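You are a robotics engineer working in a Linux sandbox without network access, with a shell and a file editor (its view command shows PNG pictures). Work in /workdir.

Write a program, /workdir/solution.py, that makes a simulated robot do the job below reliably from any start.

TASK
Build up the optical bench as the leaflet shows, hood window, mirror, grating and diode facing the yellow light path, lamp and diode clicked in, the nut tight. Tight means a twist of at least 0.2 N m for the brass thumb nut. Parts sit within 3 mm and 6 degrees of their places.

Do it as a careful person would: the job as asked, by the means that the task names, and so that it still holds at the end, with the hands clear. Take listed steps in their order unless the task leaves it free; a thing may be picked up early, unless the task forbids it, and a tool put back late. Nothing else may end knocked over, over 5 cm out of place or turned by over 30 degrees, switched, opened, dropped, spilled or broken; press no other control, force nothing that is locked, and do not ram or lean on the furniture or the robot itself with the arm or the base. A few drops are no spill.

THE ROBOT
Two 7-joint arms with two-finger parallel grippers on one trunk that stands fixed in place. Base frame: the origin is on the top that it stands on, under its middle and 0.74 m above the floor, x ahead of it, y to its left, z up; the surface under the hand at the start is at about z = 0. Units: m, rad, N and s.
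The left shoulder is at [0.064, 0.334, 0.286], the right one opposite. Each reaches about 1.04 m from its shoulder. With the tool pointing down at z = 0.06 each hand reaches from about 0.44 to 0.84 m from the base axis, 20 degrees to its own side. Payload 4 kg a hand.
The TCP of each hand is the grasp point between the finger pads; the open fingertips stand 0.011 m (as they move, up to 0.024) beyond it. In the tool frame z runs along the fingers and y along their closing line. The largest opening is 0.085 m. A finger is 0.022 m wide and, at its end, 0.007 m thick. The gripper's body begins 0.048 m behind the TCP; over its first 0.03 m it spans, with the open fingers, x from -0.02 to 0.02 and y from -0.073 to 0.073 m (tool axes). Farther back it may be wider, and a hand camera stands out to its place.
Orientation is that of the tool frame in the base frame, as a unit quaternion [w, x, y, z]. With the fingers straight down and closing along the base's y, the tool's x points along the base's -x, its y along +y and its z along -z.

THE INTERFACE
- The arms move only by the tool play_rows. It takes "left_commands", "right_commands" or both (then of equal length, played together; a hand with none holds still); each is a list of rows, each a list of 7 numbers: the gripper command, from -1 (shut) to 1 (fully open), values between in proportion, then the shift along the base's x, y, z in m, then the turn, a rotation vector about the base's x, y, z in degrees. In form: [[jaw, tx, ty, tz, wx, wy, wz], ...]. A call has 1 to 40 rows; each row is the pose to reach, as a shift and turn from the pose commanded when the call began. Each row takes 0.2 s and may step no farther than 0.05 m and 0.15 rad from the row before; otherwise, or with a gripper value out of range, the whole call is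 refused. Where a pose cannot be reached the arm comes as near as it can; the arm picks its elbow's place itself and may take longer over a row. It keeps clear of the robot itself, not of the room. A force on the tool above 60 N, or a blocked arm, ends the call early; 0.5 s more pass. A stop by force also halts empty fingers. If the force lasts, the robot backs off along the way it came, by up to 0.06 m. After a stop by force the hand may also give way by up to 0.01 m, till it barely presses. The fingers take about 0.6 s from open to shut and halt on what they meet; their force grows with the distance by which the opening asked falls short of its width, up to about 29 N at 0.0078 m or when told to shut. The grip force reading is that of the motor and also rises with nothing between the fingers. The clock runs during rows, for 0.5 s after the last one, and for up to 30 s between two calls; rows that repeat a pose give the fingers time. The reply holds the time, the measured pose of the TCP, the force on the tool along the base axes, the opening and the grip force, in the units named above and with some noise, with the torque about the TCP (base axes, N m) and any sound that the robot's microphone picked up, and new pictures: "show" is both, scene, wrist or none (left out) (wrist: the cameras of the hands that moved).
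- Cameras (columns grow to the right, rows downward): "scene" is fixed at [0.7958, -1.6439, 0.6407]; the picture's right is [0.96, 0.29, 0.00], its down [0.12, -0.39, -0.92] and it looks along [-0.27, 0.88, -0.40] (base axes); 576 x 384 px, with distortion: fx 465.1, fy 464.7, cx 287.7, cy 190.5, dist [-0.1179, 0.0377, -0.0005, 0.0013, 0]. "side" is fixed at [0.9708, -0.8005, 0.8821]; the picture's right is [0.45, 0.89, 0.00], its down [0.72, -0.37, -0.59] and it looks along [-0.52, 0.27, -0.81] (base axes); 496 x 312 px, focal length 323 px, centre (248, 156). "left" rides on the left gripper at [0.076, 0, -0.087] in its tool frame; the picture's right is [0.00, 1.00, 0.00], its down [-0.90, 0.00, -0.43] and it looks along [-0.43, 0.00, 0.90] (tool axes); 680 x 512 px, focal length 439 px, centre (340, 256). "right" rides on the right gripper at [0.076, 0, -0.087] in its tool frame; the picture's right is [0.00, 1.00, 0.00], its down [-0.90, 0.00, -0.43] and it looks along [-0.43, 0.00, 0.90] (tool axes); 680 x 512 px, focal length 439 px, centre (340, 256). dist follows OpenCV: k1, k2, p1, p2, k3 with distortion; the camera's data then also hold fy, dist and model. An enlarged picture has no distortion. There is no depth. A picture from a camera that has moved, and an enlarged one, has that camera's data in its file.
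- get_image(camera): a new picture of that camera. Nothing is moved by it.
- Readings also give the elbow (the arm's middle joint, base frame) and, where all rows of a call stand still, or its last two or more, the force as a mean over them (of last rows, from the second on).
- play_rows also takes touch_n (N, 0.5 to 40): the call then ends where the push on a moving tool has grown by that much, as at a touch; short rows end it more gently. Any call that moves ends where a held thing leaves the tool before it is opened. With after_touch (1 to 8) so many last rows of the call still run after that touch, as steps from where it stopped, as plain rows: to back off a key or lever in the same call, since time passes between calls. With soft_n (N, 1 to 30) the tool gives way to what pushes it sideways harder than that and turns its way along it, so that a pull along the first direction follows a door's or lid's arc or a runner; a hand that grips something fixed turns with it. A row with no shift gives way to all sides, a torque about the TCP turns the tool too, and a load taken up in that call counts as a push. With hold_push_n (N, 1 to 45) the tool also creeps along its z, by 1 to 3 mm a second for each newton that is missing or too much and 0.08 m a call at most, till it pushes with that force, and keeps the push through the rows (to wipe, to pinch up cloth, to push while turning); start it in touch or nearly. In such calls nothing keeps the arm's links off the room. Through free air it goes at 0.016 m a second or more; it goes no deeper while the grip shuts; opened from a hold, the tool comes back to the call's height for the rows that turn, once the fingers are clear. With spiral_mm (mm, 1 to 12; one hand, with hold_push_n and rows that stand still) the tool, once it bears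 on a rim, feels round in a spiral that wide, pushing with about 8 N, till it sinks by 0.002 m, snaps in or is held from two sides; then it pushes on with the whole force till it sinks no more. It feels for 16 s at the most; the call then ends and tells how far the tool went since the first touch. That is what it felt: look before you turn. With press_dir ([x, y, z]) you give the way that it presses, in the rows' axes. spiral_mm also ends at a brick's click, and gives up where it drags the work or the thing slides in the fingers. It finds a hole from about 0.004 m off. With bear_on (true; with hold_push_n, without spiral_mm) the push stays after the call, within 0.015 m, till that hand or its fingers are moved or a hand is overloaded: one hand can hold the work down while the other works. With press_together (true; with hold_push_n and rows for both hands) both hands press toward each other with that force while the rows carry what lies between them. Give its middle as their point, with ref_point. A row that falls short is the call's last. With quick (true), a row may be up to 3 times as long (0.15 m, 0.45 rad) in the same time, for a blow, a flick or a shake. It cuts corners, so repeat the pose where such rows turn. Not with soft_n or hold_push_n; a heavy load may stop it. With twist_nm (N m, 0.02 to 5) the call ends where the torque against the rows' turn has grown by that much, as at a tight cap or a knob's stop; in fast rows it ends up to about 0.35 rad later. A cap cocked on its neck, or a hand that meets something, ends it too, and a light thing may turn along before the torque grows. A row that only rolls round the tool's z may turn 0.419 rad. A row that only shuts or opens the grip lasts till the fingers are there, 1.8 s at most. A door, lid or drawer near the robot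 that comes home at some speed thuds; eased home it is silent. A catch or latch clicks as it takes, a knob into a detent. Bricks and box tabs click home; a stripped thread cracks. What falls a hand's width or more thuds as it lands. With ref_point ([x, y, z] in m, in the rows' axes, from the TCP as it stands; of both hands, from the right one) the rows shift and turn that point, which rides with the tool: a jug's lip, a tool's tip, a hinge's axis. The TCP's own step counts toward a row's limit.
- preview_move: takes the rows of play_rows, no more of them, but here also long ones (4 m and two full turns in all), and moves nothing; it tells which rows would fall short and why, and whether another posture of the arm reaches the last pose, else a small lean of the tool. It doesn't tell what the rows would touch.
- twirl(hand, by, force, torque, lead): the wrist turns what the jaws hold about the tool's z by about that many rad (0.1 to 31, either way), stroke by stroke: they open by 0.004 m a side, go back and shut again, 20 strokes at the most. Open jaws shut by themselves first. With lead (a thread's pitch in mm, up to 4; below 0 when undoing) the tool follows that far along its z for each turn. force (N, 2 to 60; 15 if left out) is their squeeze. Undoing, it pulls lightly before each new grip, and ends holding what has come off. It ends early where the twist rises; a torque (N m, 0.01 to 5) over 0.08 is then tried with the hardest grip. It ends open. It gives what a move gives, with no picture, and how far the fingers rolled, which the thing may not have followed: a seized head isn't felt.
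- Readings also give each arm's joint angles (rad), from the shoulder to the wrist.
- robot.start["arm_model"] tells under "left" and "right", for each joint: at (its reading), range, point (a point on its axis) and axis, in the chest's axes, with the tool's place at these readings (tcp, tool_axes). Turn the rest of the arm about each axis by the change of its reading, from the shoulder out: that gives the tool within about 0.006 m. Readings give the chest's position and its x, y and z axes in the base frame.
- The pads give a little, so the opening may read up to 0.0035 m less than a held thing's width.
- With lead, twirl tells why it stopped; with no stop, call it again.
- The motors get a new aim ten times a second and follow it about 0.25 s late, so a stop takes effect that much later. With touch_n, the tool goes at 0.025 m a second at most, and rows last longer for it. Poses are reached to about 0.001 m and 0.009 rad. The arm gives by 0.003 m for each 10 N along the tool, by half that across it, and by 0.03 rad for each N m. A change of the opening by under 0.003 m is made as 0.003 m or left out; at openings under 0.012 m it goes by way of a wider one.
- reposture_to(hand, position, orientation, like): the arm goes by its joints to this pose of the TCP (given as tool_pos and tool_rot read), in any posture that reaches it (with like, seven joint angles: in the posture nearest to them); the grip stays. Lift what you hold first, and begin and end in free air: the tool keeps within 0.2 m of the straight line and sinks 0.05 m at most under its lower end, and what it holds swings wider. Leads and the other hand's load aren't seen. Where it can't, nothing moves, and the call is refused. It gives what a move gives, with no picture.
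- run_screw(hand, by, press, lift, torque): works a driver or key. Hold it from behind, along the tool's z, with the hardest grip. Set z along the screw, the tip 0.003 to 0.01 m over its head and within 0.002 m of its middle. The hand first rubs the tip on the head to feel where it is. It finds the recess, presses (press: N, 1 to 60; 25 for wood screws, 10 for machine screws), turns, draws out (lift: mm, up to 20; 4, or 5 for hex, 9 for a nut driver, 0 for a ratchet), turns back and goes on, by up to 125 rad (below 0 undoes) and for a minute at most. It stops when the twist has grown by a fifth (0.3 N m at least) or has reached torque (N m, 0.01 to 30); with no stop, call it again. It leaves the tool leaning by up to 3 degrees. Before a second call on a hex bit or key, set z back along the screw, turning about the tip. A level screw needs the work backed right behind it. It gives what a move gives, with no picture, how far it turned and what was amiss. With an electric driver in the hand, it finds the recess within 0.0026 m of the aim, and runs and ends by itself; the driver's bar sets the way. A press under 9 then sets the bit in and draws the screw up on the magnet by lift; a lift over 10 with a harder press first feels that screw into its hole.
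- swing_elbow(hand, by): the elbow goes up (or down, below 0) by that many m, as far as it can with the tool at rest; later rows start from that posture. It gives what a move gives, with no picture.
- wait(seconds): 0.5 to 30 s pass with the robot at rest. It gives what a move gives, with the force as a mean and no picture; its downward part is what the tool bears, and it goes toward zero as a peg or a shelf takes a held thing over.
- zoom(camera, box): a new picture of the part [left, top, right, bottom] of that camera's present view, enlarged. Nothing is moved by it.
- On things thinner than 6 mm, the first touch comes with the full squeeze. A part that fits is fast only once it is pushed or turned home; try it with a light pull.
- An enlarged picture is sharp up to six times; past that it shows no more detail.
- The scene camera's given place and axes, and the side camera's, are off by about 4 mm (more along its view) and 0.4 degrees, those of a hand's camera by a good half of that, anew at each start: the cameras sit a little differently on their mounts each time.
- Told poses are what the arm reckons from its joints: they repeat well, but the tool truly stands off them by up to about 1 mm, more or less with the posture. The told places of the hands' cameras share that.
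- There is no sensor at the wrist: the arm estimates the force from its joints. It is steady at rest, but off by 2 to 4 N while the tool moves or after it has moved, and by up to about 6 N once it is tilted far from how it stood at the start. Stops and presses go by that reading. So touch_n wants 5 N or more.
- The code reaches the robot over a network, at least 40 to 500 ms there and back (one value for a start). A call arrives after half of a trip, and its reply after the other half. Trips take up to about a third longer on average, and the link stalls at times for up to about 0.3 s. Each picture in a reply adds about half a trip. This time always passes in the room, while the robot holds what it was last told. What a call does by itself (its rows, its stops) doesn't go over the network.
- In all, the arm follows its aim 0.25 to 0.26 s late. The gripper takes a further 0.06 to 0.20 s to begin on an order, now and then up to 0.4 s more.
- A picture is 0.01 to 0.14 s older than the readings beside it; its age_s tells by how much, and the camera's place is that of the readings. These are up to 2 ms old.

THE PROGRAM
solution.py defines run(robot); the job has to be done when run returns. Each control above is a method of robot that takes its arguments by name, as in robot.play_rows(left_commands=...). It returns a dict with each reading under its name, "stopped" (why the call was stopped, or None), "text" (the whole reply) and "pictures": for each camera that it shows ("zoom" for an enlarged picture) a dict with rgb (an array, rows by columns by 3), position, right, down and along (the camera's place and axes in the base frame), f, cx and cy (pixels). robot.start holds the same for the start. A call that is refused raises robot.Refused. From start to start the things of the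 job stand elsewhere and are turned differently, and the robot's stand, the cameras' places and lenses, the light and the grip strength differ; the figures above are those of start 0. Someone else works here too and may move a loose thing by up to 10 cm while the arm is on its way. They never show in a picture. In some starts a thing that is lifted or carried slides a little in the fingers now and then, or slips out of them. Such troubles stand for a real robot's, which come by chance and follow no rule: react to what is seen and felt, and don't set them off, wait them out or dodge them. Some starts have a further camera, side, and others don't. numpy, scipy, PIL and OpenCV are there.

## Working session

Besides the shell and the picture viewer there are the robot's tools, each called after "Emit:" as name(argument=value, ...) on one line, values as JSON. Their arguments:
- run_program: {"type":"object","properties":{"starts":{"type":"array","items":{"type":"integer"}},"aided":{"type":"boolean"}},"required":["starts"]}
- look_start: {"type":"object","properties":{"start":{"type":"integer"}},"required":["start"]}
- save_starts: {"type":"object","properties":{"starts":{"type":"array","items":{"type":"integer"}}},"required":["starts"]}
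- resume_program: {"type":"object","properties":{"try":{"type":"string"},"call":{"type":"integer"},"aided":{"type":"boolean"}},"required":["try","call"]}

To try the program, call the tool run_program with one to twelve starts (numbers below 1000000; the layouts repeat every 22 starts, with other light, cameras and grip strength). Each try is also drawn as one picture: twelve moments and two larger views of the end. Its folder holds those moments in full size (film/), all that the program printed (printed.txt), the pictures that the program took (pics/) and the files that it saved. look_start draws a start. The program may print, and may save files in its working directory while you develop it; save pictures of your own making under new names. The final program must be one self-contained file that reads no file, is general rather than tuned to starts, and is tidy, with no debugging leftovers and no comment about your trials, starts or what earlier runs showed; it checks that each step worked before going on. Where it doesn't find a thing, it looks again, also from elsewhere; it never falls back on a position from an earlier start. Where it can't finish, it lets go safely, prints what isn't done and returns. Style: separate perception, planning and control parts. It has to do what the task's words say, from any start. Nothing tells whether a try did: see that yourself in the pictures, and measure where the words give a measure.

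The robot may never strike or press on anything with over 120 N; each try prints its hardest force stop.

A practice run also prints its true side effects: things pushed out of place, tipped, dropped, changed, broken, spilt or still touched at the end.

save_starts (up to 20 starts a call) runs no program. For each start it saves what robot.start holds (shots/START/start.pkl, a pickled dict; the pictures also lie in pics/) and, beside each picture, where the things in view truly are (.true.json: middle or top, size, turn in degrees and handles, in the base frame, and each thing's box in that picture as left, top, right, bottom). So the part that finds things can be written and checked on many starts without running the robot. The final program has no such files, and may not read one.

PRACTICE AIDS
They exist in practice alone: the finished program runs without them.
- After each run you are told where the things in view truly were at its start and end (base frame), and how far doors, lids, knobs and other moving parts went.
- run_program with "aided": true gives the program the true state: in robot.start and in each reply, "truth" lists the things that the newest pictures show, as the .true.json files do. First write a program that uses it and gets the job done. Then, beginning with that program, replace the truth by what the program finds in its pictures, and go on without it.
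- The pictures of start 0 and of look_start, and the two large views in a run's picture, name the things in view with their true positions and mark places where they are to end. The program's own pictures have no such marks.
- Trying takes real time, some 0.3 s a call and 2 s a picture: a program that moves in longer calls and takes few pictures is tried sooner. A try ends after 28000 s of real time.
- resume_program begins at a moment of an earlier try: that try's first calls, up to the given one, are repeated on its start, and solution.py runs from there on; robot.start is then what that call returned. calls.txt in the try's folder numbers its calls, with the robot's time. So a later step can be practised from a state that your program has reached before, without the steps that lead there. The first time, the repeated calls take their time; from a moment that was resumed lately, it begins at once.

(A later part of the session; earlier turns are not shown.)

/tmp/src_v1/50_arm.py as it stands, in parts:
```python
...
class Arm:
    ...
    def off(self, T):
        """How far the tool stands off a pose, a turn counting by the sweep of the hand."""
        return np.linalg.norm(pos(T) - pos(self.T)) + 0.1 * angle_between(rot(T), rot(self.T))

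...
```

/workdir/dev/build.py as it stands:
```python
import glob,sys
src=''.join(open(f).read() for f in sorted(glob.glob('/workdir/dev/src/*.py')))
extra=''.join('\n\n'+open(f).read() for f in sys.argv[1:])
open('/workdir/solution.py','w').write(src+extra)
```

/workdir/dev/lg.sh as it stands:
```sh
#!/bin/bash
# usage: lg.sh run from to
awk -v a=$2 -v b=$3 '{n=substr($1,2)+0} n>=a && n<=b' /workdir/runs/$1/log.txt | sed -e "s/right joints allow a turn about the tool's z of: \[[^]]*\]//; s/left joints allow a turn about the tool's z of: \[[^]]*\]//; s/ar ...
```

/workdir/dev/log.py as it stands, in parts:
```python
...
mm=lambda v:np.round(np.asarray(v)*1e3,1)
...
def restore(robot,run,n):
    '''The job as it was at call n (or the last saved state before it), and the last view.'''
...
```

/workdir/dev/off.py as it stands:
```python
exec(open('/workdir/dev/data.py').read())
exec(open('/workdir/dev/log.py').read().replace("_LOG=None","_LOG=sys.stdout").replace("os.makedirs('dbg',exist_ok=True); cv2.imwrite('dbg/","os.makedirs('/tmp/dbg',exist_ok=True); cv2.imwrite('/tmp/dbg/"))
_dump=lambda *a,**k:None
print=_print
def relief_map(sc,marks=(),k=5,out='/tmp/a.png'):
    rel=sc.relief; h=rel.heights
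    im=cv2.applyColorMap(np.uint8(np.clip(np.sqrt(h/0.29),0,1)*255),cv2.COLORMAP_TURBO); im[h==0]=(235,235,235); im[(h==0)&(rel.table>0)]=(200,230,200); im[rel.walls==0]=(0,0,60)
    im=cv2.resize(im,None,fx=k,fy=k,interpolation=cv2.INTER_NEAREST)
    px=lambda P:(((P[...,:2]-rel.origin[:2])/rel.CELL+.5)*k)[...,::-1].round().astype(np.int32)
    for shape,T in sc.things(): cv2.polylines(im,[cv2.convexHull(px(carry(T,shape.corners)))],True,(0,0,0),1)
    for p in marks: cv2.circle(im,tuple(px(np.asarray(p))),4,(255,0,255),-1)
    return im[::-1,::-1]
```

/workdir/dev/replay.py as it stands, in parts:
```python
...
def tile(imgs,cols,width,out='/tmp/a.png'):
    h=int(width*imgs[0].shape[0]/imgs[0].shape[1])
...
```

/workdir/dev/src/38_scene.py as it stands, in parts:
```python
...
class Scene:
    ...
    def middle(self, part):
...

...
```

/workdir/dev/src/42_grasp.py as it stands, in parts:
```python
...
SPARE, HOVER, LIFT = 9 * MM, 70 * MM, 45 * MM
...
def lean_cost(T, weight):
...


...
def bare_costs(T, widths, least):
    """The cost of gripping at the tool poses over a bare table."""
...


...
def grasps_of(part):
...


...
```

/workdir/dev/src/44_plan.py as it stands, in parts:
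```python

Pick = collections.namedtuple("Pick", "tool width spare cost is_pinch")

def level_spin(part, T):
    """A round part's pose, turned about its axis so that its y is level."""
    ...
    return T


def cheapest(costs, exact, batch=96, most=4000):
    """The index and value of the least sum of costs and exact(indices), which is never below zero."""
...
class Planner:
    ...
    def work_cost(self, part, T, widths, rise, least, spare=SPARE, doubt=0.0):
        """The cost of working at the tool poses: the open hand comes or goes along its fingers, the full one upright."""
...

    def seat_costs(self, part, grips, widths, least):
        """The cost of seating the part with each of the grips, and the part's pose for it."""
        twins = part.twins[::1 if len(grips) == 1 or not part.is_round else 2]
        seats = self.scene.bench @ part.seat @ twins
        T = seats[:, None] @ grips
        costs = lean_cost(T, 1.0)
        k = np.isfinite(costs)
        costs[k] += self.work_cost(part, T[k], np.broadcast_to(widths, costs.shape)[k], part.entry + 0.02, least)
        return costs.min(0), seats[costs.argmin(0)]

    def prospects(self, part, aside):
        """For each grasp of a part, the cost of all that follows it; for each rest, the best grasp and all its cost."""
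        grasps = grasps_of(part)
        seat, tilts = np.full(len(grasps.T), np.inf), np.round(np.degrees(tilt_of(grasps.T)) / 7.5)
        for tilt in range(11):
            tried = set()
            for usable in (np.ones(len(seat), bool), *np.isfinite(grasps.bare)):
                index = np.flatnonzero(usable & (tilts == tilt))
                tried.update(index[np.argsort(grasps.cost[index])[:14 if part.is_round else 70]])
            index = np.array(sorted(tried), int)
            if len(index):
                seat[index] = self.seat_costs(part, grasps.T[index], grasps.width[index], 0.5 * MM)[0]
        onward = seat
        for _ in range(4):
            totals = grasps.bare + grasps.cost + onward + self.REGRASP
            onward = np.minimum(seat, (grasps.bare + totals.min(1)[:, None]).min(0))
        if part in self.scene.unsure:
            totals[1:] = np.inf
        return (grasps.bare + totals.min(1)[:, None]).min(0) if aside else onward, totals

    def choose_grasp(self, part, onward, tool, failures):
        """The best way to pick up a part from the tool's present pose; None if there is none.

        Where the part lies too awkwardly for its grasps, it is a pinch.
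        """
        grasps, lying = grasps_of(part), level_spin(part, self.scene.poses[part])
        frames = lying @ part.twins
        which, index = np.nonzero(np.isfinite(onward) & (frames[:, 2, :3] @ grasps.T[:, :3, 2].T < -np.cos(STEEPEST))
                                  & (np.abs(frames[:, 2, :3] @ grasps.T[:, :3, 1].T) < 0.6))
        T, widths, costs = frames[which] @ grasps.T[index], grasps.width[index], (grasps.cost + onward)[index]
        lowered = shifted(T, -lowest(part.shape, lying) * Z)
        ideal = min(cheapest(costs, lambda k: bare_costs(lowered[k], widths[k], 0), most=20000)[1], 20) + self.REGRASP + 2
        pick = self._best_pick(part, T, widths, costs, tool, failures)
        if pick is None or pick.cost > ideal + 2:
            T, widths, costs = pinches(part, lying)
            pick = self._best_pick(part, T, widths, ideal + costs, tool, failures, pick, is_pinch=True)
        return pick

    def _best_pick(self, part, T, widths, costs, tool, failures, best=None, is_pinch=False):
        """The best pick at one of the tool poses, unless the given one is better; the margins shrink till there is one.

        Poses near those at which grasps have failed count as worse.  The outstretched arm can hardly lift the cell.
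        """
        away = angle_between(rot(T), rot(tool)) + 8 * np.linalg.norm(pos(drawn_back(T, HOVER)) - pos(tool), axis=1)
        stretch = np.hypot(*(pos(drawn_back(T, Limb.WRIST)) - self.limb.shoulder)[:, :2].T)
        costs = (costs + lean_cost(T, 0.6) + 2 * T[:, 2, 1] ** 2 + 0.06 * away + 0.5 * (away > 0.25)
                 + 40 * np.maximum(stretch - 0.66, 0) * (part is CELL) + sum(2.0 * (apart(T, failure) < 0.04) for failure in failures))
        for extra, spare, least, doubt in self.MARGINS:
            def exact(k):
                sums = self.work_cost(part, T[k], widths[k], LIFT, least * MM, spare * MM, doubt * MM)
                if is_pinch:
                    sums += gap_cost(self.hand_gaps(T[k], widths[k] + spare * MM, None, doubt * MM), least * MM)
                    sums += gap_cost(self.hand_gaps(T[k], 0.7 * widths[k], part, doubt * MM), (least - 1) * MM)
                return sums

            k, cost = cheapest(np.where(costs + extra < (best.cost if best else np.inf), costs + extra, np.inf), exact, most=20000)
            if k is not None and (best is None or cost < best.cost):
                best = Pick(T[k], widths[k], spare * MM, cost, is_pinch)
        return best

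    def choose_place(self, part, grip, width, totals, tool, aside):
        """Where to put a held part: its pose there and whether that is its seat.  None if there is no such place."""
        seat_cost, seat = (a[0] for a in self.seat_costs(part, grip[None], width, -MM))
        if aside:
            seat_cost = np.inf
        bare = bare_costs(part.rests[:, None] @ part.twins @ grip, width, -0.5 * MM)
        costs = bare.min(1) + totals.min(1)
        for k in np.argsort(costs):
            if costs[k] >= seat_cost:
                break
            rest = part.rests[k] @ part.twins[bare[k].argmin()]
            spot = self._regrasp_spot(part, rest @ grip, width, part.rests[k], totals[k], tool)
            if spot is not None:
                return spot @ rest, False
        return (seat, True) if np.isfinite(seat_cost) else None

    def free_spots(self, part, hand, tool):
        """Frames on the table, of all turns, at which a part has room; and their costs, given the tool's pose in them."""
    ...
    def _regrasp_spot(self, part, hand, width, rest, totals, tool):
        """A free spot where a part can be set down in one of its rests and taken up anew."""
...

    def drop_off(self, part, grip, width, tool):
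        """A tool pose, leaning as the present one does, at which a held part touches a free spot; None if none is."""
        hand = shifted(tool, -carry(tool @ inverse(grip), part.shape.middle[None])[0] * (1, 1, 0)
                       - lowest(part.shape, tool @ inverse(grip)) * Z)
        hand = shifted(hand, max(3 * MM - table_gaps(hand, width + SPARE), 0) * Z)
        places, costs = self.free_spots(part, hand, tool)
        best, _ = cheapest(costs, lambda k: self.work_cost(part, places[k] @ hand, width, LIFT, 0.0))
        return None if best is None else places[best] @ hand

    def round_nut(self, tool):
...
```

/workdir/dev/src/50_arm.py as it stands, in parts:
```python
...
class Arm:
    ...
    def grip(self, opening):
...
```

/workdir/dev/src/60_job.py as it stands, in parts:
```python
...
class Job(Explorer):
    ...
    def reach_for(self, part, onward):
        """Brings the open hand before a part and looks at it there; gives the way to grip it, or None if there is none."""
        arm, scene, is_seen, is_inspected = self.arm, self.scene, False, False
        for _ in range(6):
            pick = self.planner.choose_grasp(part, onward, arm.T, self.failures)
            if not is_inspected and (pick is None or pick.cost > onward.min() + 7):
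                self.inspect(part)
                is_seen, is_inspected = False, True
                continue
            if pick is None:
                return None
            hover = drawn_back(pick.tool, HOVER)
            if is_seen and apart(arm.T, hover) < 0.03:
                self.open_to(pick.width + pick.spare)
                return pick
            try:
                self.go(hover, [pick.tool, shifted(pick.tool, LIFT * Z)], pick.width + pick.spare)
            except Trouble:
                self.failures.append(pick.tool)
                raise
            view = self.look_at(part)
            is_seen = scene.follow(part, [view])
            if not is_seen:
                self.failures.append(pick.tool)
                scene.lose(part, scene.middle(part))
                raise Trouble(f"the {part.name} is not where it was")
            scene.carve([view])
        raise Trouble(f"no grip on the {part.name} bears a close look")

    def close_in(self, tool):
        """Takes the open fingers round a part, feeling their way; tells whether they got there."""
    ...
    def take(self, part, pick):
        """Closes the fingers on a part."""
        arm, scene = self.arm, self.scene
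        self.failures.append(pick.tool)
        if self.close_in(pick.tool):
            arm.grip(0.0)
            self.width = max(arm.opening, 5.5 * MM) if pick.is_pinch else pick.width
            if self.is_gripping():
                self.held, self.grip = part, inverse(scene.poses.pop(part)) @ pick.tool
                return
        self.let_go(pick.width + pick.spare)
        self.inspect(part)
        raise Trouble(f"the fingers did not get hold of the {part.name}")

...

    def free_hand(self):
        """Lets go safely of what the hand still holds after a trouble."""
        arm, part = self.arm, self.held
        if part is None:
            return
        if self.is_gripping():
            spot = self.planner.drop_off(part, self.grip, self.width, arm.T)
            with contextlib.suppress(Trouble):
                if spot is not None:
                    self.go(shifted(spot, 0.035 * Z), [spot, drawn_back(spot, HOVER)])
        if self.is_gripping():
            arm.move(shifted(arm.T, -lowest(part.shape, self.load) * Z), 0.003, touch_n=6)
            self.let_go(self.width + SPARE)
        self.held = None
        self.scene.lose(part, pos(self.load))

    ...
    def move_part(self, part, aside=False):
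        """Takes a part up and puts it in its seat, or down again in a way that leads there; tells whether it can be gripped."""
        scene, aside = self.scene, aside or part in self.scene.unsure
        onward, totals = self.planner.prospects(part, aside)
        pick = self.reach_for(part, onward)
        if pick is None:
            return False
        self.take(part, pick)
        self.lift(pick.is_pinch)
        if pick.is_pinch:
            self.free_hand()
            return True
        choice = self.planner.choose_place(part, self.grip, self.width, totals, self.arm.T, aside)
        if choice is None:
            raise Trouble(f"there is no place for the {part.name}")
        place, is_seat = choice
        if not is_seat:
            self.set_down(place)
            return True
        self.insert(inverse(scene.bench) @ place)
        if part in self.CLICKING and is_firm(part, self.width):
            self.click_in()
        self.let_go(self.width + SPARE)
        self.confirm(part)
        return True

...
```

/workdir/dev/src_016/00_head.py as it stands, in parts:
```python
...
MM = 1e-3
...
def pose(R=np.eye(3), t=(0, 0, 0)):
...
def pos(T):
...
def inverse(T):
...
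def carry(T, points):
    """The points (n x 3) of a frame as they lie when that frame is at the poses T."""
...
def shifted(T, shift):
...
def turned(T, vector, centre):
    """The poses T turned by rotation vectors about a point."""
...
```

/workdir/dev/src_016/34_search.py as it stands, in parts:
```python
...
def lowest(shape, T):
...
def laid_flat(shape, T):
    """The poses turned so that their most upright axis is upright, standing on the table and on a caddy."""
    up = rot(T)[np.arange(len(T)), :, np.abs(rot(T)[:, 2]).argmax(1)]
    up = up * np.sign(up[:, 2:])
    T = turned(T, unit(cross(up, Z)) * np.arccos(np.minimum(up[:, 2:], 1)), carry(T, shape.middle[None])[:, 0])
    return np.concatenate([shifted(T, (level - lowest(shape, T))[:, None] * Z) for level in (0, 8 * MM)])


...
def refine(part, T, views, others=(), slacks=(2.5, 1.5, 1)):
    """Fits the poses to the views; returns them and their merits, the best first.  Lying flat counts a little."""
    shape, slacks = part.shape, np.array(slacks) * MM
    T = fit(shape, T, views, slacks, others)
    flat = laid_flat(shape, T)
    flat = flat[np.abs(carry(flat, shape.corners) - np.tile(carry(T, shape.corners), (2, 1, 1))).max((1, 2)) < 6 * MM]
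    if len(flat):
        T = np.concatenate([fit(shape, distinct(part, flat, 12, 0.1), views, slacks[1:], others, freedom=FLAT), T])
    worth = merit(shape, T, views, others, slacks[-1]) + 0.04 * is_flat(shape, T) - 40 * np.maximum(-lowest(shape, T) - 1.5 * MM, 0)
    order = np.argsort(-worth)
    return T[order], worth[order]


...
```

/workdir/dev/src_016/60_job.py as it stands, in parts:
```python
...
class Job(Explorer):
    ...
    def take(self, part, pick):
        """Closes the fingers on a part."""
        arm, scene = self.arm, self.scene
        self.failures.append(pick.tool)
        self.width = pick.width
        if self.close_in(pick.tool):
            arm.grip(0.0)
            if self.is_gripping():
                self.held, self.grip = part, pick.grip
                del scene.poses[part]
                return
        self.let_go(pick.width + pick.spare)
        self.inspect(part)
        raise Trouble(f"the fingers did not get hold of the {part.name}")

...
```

View /tmp/a.png

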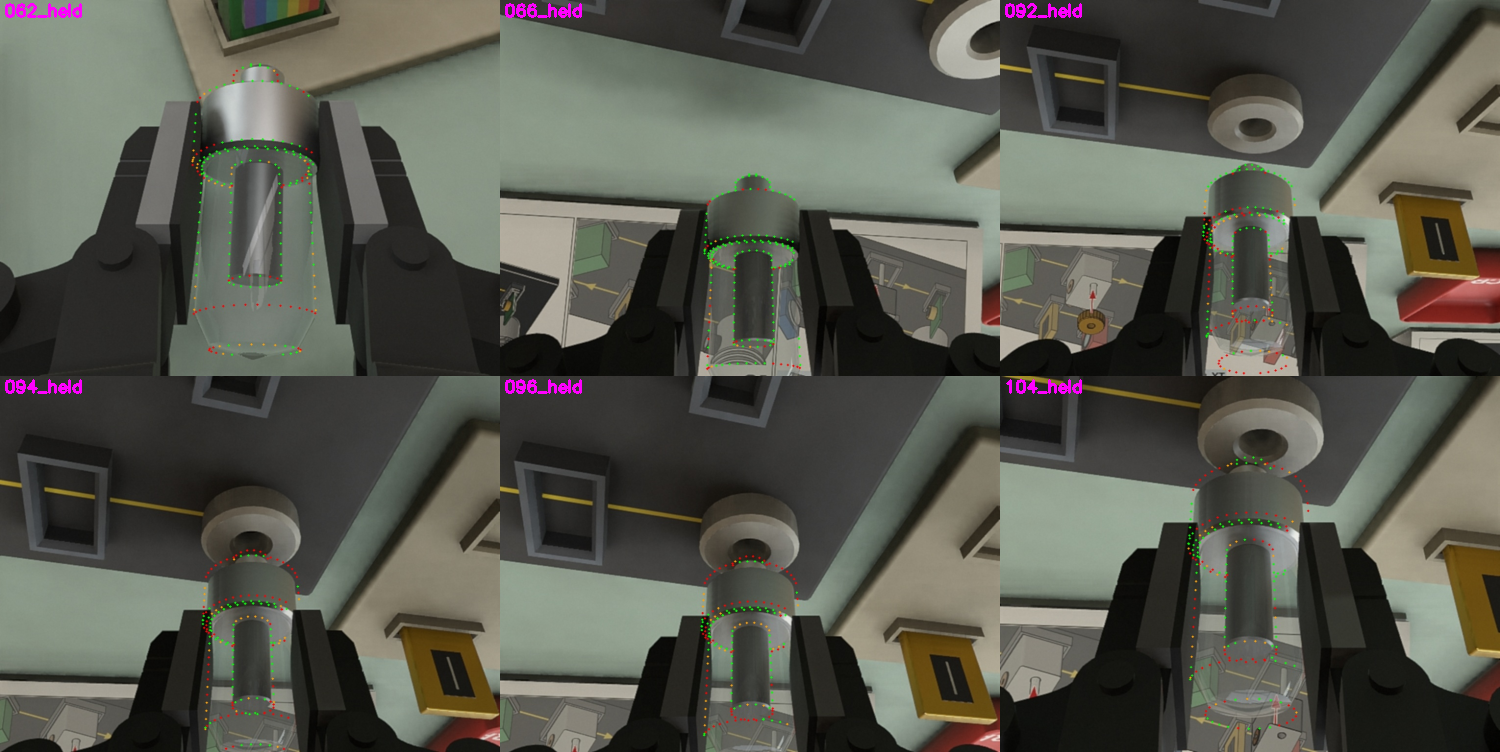

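```bash
cd /workdir; cp -r dev/src dev/src_017; python3 - <<'E'
def sub(p,*pairs):
    p='/workdir/dev/src/'+p; s=open(p).read()
    for old,new in pairs:
        assert s.count(old)==1,(p,old,s.count(old))
        s=s.replace(old,new)
    open(p,'w').write(s)
sub('34_search.py',
('''standing on the table and on a caddy."""''','''standing on the table or on a caddy."""'''),
('''    return np.concatenate([shifted(T, (level - lowest(shape, T))[:, None] * Z) for level in (0, 8 * MM)])
''','''    low = lowest(shape, T)
    return shifted(T, (8 * MM * (low > 4 * MM) - low)[:, None] * Z)
'''),
('''np.abs(carry(flat, shape.corners) - np.tile(carry(T, shape.corners), (2, 1, 1))).max''','''np.abs(carry(flat, shape.corners) - carry(T, shape.corners)).max'''))
sub('44_plan.py',
('"tool width spare cost is_pinch"','"tool grip width spare cost is_pinch"'),
('''    def seat_costs(self, part, grips, widths, least):
        """The cost of seating the part with each of the grips, and the part's pose for it."""
        twins = part.twins[::1 if len(grips) == 1 or not part.is_round else 2]
        seats = self.scene.bench @ part.seat @ twins
        T = seats[:, None] @ grips
        costs = lean_cost(T, 1.0)
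        k = np.isfinite(costs)
        costs[k] += self.work_cost(part, T[k], np.broadcast_to(widths, costs.shape)[k], part.entry + 0.02, least)
        return costs.min(0), seats[costs.argmin(0)]
''','''    def seat_costs(self, part, grips, widths, leeway=0.0):
        """The cost of seating the part with each of the grips, and the part's pose for it."""
        twins = part.twins[::1 if len(grips) == 1 or not part.is_round else 2]
        seats = self.scene.bench @ part.seat @ twins
        T = seats[:, None] @ grips
        leans, widths = lean_cost(T, 1.0), np.broadcast_to(widths, T.shape[:2])
        costs = np.full(leans.shape, np.inf)
        for extra, _, least, doubt in self.MARGINS[:3]:
            k = np.isfinite(leans) & np.isinf(costs).all(0)
            costs[k] = leans[k] + 2 * extra + self.work_cost(
                part, T[k], widths[k], part.entry + 0.02, least * MM - leeway, doubt=doubt * MM)
        return costs.min(0), seats[costs.argmin(0)]
'''),
('''                seat[index] = self.seat_costs(part, grasps.T[index], grasps.width[index], 0.5 * MM)[0]
''','''                seat[index] = self.seat_costs(part, grasps.T[index], grasps.width[index])[0]
        if seat.min() > 4:
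            pieces = np.array_split(np.arange(len(seat)), 30)
            seat = np.concatenate([self.seat_costs(part, grasps.T[index], grasps.width[index])[0] for index in pieces])
'''),
('''        frames = lying @ part.twins
''','''        frames = lying @ part.twins
        if part in self.scene.unsure:
            frames = np.array([lying, lying @ turned(pose(), np.pi * X, part.shape.middle)])
'''),
('''        pick = self._best_pick(part, T, widths, costs, tool, failures)
''','''        pick = self._best_pick(part, T, grasps.T[index], widths, costs, tool, failures)
'''),
('''self._best_pick(part, T, widths, ideal + costs, tool''','''self._best_pick(part, T, inverse(lying) @ T, widths, ideal + costs, tool'''),
('''def _best_pick(self, part, T, widths,''','''def _best_pick(self, part, T, grips, widths,'''),
('''Pick(T[k], widths[k],''','''Pick(T[k], grips[k], widths[k],'''),
('''self.seat_costs(part, grip[None], width, -MM))''','''self.seat_costs(part, grip[None], width, 1.5 * MM))'''),
('''    def drop_off(self, part, grip, width, tool):
        """A tool pose, leaning as the present one does, at which a held part touches a free spot; None if none is."""
''','''    def drop_off(self, part, grip, width, tool, onward=None):
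        """A tool pose, leaning as the present one does, at which a held part touches a free spot; None if none is.

        Given the costs of what follows each grasp, the spot suits the next grasp.
        """
'''),
('''        places, costs = self.free_spots(part, hand, tool)
        best, _ = cheapest(costs, lambda k: self.work_cost(part, places[k] @ hand, width, LIFT, 0.0))
        return None if best is None else places[best] @ hand
''','''        if onward is not None:
            grasps, rest = grasps_of(part), level_spin(part, hand @ inverse(grip))
            totals = bare_costs(rest @ grasps.T, grasps.width, 0) + grasps.cost + onward
            spot = self._regrasp_spot(part, hand, width, rest, totals, tool)
        else:
            places, costs = self.free_spots(part, hand, tool)
            best, _ = cheapest(costs, lambda k: self.work_cost(part, places[k] @ hand, width, LIFT, 0.0))
            spot = None if best is None else places[best]
        return None if spot is None else spot @ hand
'''))
sub('60_job.py',
('''                self.held, self.grip = part, inverse(scene.poses.pop(part)) @ pick.tool
''','''                self.held, self.grip = part, pick.grip
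                del self.scene.poses[part]
'''),
('''        arm, scene = self.arm, self.scene
        self.failures.append(pick.tool)
        if self.close_in(pick.tool):
            arm.grip(0.0)
            self.width = max(arm.opening, 5.5 * MM)''','''        self.failures.append(pick.tool)
        if self.close_in(pick.tool):
            self.arm.grip(0.0)
            self.width = max(self.arm.opening, 5.5 * MM)'''),
('''    def free_hand(self):
        """Lets go safely of what the hand still holds after a trouble."""''','''    def free_hand(self, onward=None):
        """Lets go safely of what the hand holds in a poor grip or after a trouble."""'''),
('''self.width, arm.T)
            with''','''self.width, arm.T, onward)
            with'''),
('''            self.free_hand()
            return True
''','''            self.free_hand(onward)
            return True
'''))
E
grep -n "def _regrasp_spot" -A22 dev/src/44_plan.py | head -5; cat > /tmp/t10.py <<'E'
exec(open('/workdir/dev/off.py').read())
for run,n,part in (('017_start37',356,DIODE),('017_start30',242,MIRROR),('017_start30',222,MIRROR),('017_start32',295,CELL),('017_start32',198,DIODE),('017_start37',87,HOOD),('017_start51',103,HOOD),('017_start47',30,LAMP),('017_start46',249,CELL)):
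    job,v=restore(None,run,n); pl,sc=job.planner,job.scene
    t=time.time(); onward,totals=pl.prospects(part,part in sc.unsure); print('==',run,n,'onward %.1f'%onward.min(),totals.min(1),'%.1fs'%(time.time()-t),mm(sc.middle(part)))
    pick=pl.choose_grasp(part,onward,job.arm.T,[]); sc.poses.pop(part); tool=shifted(pick.tool,LIFT*Z)
    if not pick.is_pinch: pl.choose_place(part,pick.grip,pick.width,totals,tool,part in sc.unsure); continue
    t=time.time(); spot=pl.drop_off(part,pick.grip,pick.width,tool,onward); print('   spot',spot is not None and mm(pos(spot)),'%.1fs'%(time.time()-t))
    if spot is not None: sc.poses[part]=spot@inverse(pick.grip); pl.choose_grasp(part,onward,spot,[])
E
OMP_NUM_THREADS=1 python3 /tmp/t10.py
```

```text
210:    def _regrasp_spot(self, part, hand, width, rest, totals, tool):
211-        """A free spot where a part can be set down in one of its rests and taken up anew."""
212-        grasps, (places, costs) = grasps_of(part), self.free_spots(part, hand, tool)
213-        order = np.argsort(totals)[:np.isfinite(totals).sum()]
214-        again = rest @ grasps.T[order]
== 017_start37 356 onward 5.7 [11.11 18.21 16.66 11.91] 18.0s [  82.7 -716.7    4.7]
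[356] grasp diode w14 sp9 cost 18.5 tilt 27/71 0.2s
[356] place diode ('rest [0. 0. 1.] at [  61.1 -589.9    0. ]', 'tilt 71') 0.7s
== 017_start30 242 onward 3.5 [3.52  inf  inf  inf  inf] 2.1s [ 589.3 -552.2    7.5]
[242] grasp mirror w34 sp9 cost 6.4 tilt 30/120 0.1s
[242] place mirror ('rest [0. 0. 1.] at [ 589.5 -533.     0. ]', 'tilt 60') 0.1s
== 017_start30 222 onward 3.5 [3.52  inf  inf  inf  inf] 1.2s [ 705.1 -760.7    8.2]
[222] grasp mirror None 14.2sTraceback (most recent call last):
  File "/tmp/t10.py", line 5, in <module>
    pick=pl.choose_grasp(part,onward,job.arm.T,[]); sc.poses.pop(part); tool=shifted(pick.tool,LIFT*Z)
                                                                                     ^^^^^^^^^
AttributeError: 'NoneType' object has no attribute 'tool'
```

```bash
cd /workdir; grep "grasp mirror" runs/017_start30/log.txt | head -3; sed -i "s/,('017_start30',242,MIRROR),('017_start30',222,MIRROR)//; s/(('017_start37',356,DIODE),/(('017_start30',225,MIRROR),/" /tmp/t10.py; sed -i 's/sc.poses.pop(part); tool=shifted(pick.tool,LIFT\*Z)/sc.poses.pop(part)\n    if pick is None: continue\n    tool=shifted(pick.tool,LIFT*Z)/' /tmp/t10.py; OMP_NUM_THREADS=1 python3 /tmp/t10.py
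```

```text
[215] grasp mirror None 11.4s
[222] grasp mirror w51 sp9 cost 16.9 tilt 30/61 PINCH 5.0s
[225] grasp mirror w51 sp9 cost 16.2 tilt 30/59 PINCH 4.6s
== 017_start30 225 onward 3.5 [3.52  inf  inf  inf  inf] 4.4s [ 704.1 -761.7   10.7]
[225] grasp mirror w51 sp9 cost 16.2 tilt 30/61 PINCH 5.0s
   spot [ 491.1 -668.4   31.3] 0.2s
[225] grasp mirror w34 sp9 cost 6.3 tilt 40/45 0.1s
== 017_start32 295 onward 0.0 [3.63 7.77 7.73 5.97] 2.2s [ 833.3 -774.9   17. ]
[295] grasp cell w58 sp9 cost 11.1 tilt 50/50 PINCH 2.0s
   spot [ 548.2 -745.6   25. ] 0.3s
[295] grasp cell w30 sp9 cost 1.5 tilt 0/0 0.1s
== 017_start32 198 onward 0.0 [4.34 9.09 5.88 7.32] 12.9s [ 741.9 -874.2    9.5]
[198] grasp diode w45 sp9 cost 14.5 tilt 30/91 PINCH 3.7s
   spot [ 571.2 -818.7   28.4] 0.6s
[198] grasp diode w14 sp9 cost 5.7 tilt 56/41 0.0s
== 017_start37 87 onward 0.4 [4.6  9.52 5.47] 1.5s [160.2  11.5  23.6]
[87] grasp hood w46 sp9 cost 10.1 tilt 0/100 PINCH 0.3s
   spot [  39.8 -610.4   32.9] 1.4s
[87] grasp hood w45 sp9 cost 4.4 tilt 55/45 0.0s
== 017_start51 103 onward 0.0 [3.68 5.34 5.18] 0.9s [ 530.5 -349.5   24.5]
[103] grasp hood w74 sp9 cost 10.6 tilt 20/81 PINCH 0.5s
   spot [ 457.1 -363.8   25.6] 0.9s
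[103] grasp hood w45 sp9 cost 3.1 tilt 41/45 0.0s
== 017_start47 30 onward 0.0 [7.49] 2.1s [ 341.4 -310.5   13. ]
[30] grasp lamp w37 sp9 cost 12.0 tilt 10/99 PINCH 1.1s
   spot [ 433.1 -362.8   31.7] 0.4s
[30] grasp lamp w26 sp9 cost 4.7 tilt 60/30 0.0s
== 017_start46 249 onward 0.0 [3.63 7.69 7.73 6.06] 2.1s [ 820.6 -797.8   22.6]
[249] grasp cell w61 sp9 cost 9.3 tilt 50/62 PINCH 2.7s
   spot [ 569.9 -743.1   24.9] 0.4s
[249] grasp cell w30 sp9 cost 1.7 tilt 5/15 0.0s
```

```bash
cd /workdir; F='go q\|bench True\|held .* rot \[ *-\?0\. *-\?0\. *-\?0\. *\]'; dev/lg.sh 017_start32 302 350 150 | grep -v "$F" | cut -c1-130; echo; dev/lg.sh 017_start46 257 285 150 | grep -v "$F" | cut -c1-130;  echo; grep -h "TEXT.*roll\|stroke\|press " runs/017_*/log.txt | cut -c1-200 | sed 's/right joints allow.*//; s/left joints allow.*//' | awk 'NR<=45'
```

```text
[302]  review cell True m1.11 [-0.1  0.8  0. ] 0.5deg low 0.0 
[302] grasp cell w58 sp9 cost 10.9 tilt 50/50 PINCH 2.0s
[303]   grip 67.0 -> 67.3 F [1.3 0.8 0.3]
[306]  follow cell True m1.13 [ 0.2  0.2 -0. ] 0.1deg low 0.0 
[306] grasp cell w58 sp9 cost 10.3 tilt 50/50 PINCH 2.0s
[309]   move touch=8 off [-0.5 -0.  -0.7] F [1.6 2.1 0.6] w67.3 
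[310]   grip 0.0 -> 56.2 F [0.7 2.2 0.2]
[311]   TEXT  | stopped in row 7 (right hand): the held thing left the tool; the commanded pose is now the measured one
[311]   move  off [ 0.1 -0.9  0.9] F [1.4 2.  1.5] w0.0 the held thing left the tool; 
[311] == free_hand t626
[311] == advance cell t626
[311] == search cell t626
[313]   grip 85.2 -> 85.1 F [ 1.3  2.2 -0.5]
[319] find cell ([ 841.2, -806.3,   17. ]), [-0., -0.,  1.])) 0.7s
[319] == advance cell t641
[319] grasp cell w54 sp9 cost 10.7 tilt 50/50 PINCH 2.1s
[319] == inspect cell t641
[325]  review cell True m0.99 [-0.1  0.1 -0. ] 0.0deg low -0.0 
[325] grasp cell w54 sp9 cost 10.6 tilt 50/50 PINCH 2.2s
[326]   grip 63.4 -> 63.3 F [0.9 0.9 0.3]
[329]  follow cell True m1.12 [ 0.2 -0.1 -0. ] 0.3deg low 0.0 
[329] grasp cell w54 sp9 cost 9.9 tilt 50/50 PINCH 2.1s
[332]   move touch=8 off [-0.6 -0.   0.2] F [ 1.7  1.7 -0.1] w63.3 
[333]   grip 0.0 -> 48.8 F [0.5 1.9 3.2]
[334] == free_hand t681
[337]   move touch=6 off [ 0.5 -0.3  0.2] F [ 1.   2.6 -1.9] w48.8 
[338]   grip 57.8 -> 58.1 F [1.7 1.9 0.3]
[339] == advance cell t694
[339] == search cell t694
[340]   grip 85.2 -> 85.1 F [0.4 2.2 0.5]
[346] find cell ([ 558.1, -762.2,   17. ]), [-0., -0.,  1.])) 0.7s
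[346] == advance cell t708
[346] grasp cell w30 sp9 cost 1.3 tilt 0/0 0.1s
[347]   grip 39.0 -> 39.2 F [2.2 1.1 0.9]
[349]  follow cell True m1.26 [ 0.3 -0.1  0. ] 0.2deg low 0.0 
[349] grasp cell w30 sp9 cost 0.6 tilt 0/0 0.2s

[257]  review cell True m0.95 [ 1.3 -1.  -2.4] 1.4deg low -1.6 
[257] grasp cell w60 sp9 cost 9.8 tilt 50/63 PINCH 2.7s
[258]   grip 69.3 -> 69.1 F [-0.2  1.9  2.1]
[261]  follow cell True m1.05 [ 1.3 -0.2  0.1] 0.4deg low -1.6 
[261] grasp cell w60 sp9 cost 9.1 tilt 50/63 PINCH 2.6s
[264]   move touch=8 off [ 0.3 -0.4  0.2] F [-0.4  0.4  2.2] w69.1 
[265]   grip 0.0 -> 29.9 F [3.  0.2 3.3]
[266] == free_hand t590
[270]   move touch=6 off [0.1 0.2 0.4] F [ 0.9  2.3 -0.2] w29.9 
[271]   grip 38.9 -> 39.2 F [1.1 1.  2. ]
[272] == advance cell t604
[272] == search cell t604
[273]   grip 85.2 -> 85.3 F [ 3.1 -0.8  2. ]
[279] find cell ([ 627.7, -647.5,   16.3]), [-0.,  0.,  1.])) 1.0s
[279] == advance cell t615
[279] grasp cell w30 sp9 cost 1.3 tilt 0/0 0.1s
[280]   grip 39.0 -> 39.6 F [1.5 1.2 4.1]
[282]  follow cell True m1.03 [-2.  -0.9  0.7] 0.3deg low 0.0 
[282] grasp cell w30 sp9 cost 0.6 tilt 0/0 0.2s
[285]   move touch=8 off [-0.2  0.1 -0. ] F [ 0.1 -1.8  2. ] w39.6 

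[149]   press True went [ 0.1  0.5 -1.7] F [4.2, 8.4, 11.4, -1.0]
[406]   press True went [-0.1 -0.1 -1.9] F [4.1, 9.4, 13.9, 15.8, -0.2]
[459]   TEXT fingers rolled: 14.835 | strokes: 6
[460]   TEXT fingers rolled: 15.708 | strokes: 6
[461]   TEXT fingers rolled: 8.5 | strokes: 6
[462]   TEXT fingers rolled: 0.157 | strokes: 3 | stopped: it turns too hard, or the strokes slip, at about 0.42 N m
[463]   TEXT fingers rolled: 0.593 | strokes: 1
[464]   TEXT fingers rolled: 0.593 | strokes: 2
[465]   TEXT fingers rolled: 0.035 | strokes: 2 | stopped: the twist at the wrist rose to the torque asked for
[77]   press True went [-0.1  0.2 -1.8] F [4.1, 7.1, 8.7, 11.3, 14.4, 17.5, 17.5, 2.5]
[292]   press True went [ 0.4 -0.5 -1.6] F [5.2, 6.7, 9.6, 12.7, 15.9, 18.2, 0.1]
[392]   TEXT fingers rolled: 17.977 | strokes: 6
[393]   TEXT fingers rolled: 12.741 | strokes: 5
[394]   TEXT fingers rolled: 7.54 | strokes: 6 | stopped: it turns too hard, or the strokes slip, at about 0.40 N m
[395]   TEXT fingers rolled: 0.593 | strokes: 2
[396]   TEXT fingers rolled: 0.175 | strokes: 2 | stopped: the twist at the wrist rose to the torque asked for
[75]   press True went [ 0.3  0.1 -1.6] F [7.9, 10.1, 14.8, 15.3, 0.7]
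[278]   press True went [ 0.4  0.  -1.7] F [7.8, 11.9, 15.9, 17.9, 22.5, 1.1]
[326]   TEXT fingers rolled: 15.184 | strokes: 6
[327]   TEXT fingers rolled: 15.708 | strokes: 6
[328]   TEXT fingers rolled: 7.313 | strokes: 7 | stopped: it turns too hard, or the strokes slip, at about 0.47 N m
[329]   TEXT fingers rolled: 0.017 | strokes: 2 | stopped: the twist at the wrist rose to the torque asked for
[84]   press True went [ 0.  -0.1 -1.1] F [9.4, 12.5, 16.0, 0.5]
[55]   press True went [ 0.  -0.2 -1.3] F [6.7, 9.6, 11.8, 13.7, 14.5, 0.9]
[234]   press True went [ 0.  -0.1 -1.2] F [5.8, 9.6, 13.3, 16.9, 18.6, 0.3]
[308]   TEXT fingers rolled: 17.104 | strokes: 6
[309]   TEXT fingers rolled: 15.708 | strokes: 6
[310]   TEXT fingers rolled: 5.411 | strokes: 6 | stopped: it turns too hard, or the strokes slip, at about 0.48 N m
[311]   TEXT fingers rolled: 0.593 | strokes: 1
[312]   TEXT fingers rolled: 0.262 | strokes: 2 | stopped: the twist at the wrist rose to the torque asked for
[76]   press True went [-0.3  0.4 -1.3] F [7.6, 9.7, 14.2, 16.3, 18.9, 1.3]
[246]   press True went [ 0.5  0.1 -1. ] F [6.7, 9.9, 12.8, 16.2, 17.8, 1.0]
[386]   TEXT fingers rolled: 14.137 | strokes: 6
[387]   TEXT fingers rolled: 15.708 | strokes: 6
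[388]   TEXT fingers rolled: 8.535 | strokes: 7 | stopped: it turns too hard, or the strokes slip, at about 0.46 N m
[389]   TEXT fingers rolled: 0.593 | strokes: 1
[390]   TEXT fingers rolled: 0.314 | strokes: 2 | stopped: the twist at the wrist rose to the torque asked for
[74]   press True went [ 0.  -0.5 -1.1] F [7.6, 11.7, 13.8, 16.1, 1.4]
[213]   press True went [ 0.2  0.  -1.3] F [6.5, 10.7, 15.1, 18.0, -0.1]
[287]   TEXT fingers rolled: 14.835 | strokes: 6
[288]   TEXT fingers rolled: 15.708 | strokes: 6
[289]   TEXT fingers rolled: 7.522 | strokes: 6 | stopped: it turns too hard, or the strokes slip, at about 0.39 N m
[290]   TEXT fingers rolled: 0.593 | strokes: 1
[291]   TEXT fingers rolled: 0.593 | strokes: 2
[292]   TEXT fingers rolled: 0.314 | strokes: 2 | stopped: the twist at the wrist rose to the torque asked for
```

```bash
cd /workdir; python3 dev/build.py dev/log.py; python3 -c "import ast;ast.parse(open('solution.py').read())"
```

```text
(no output)
```

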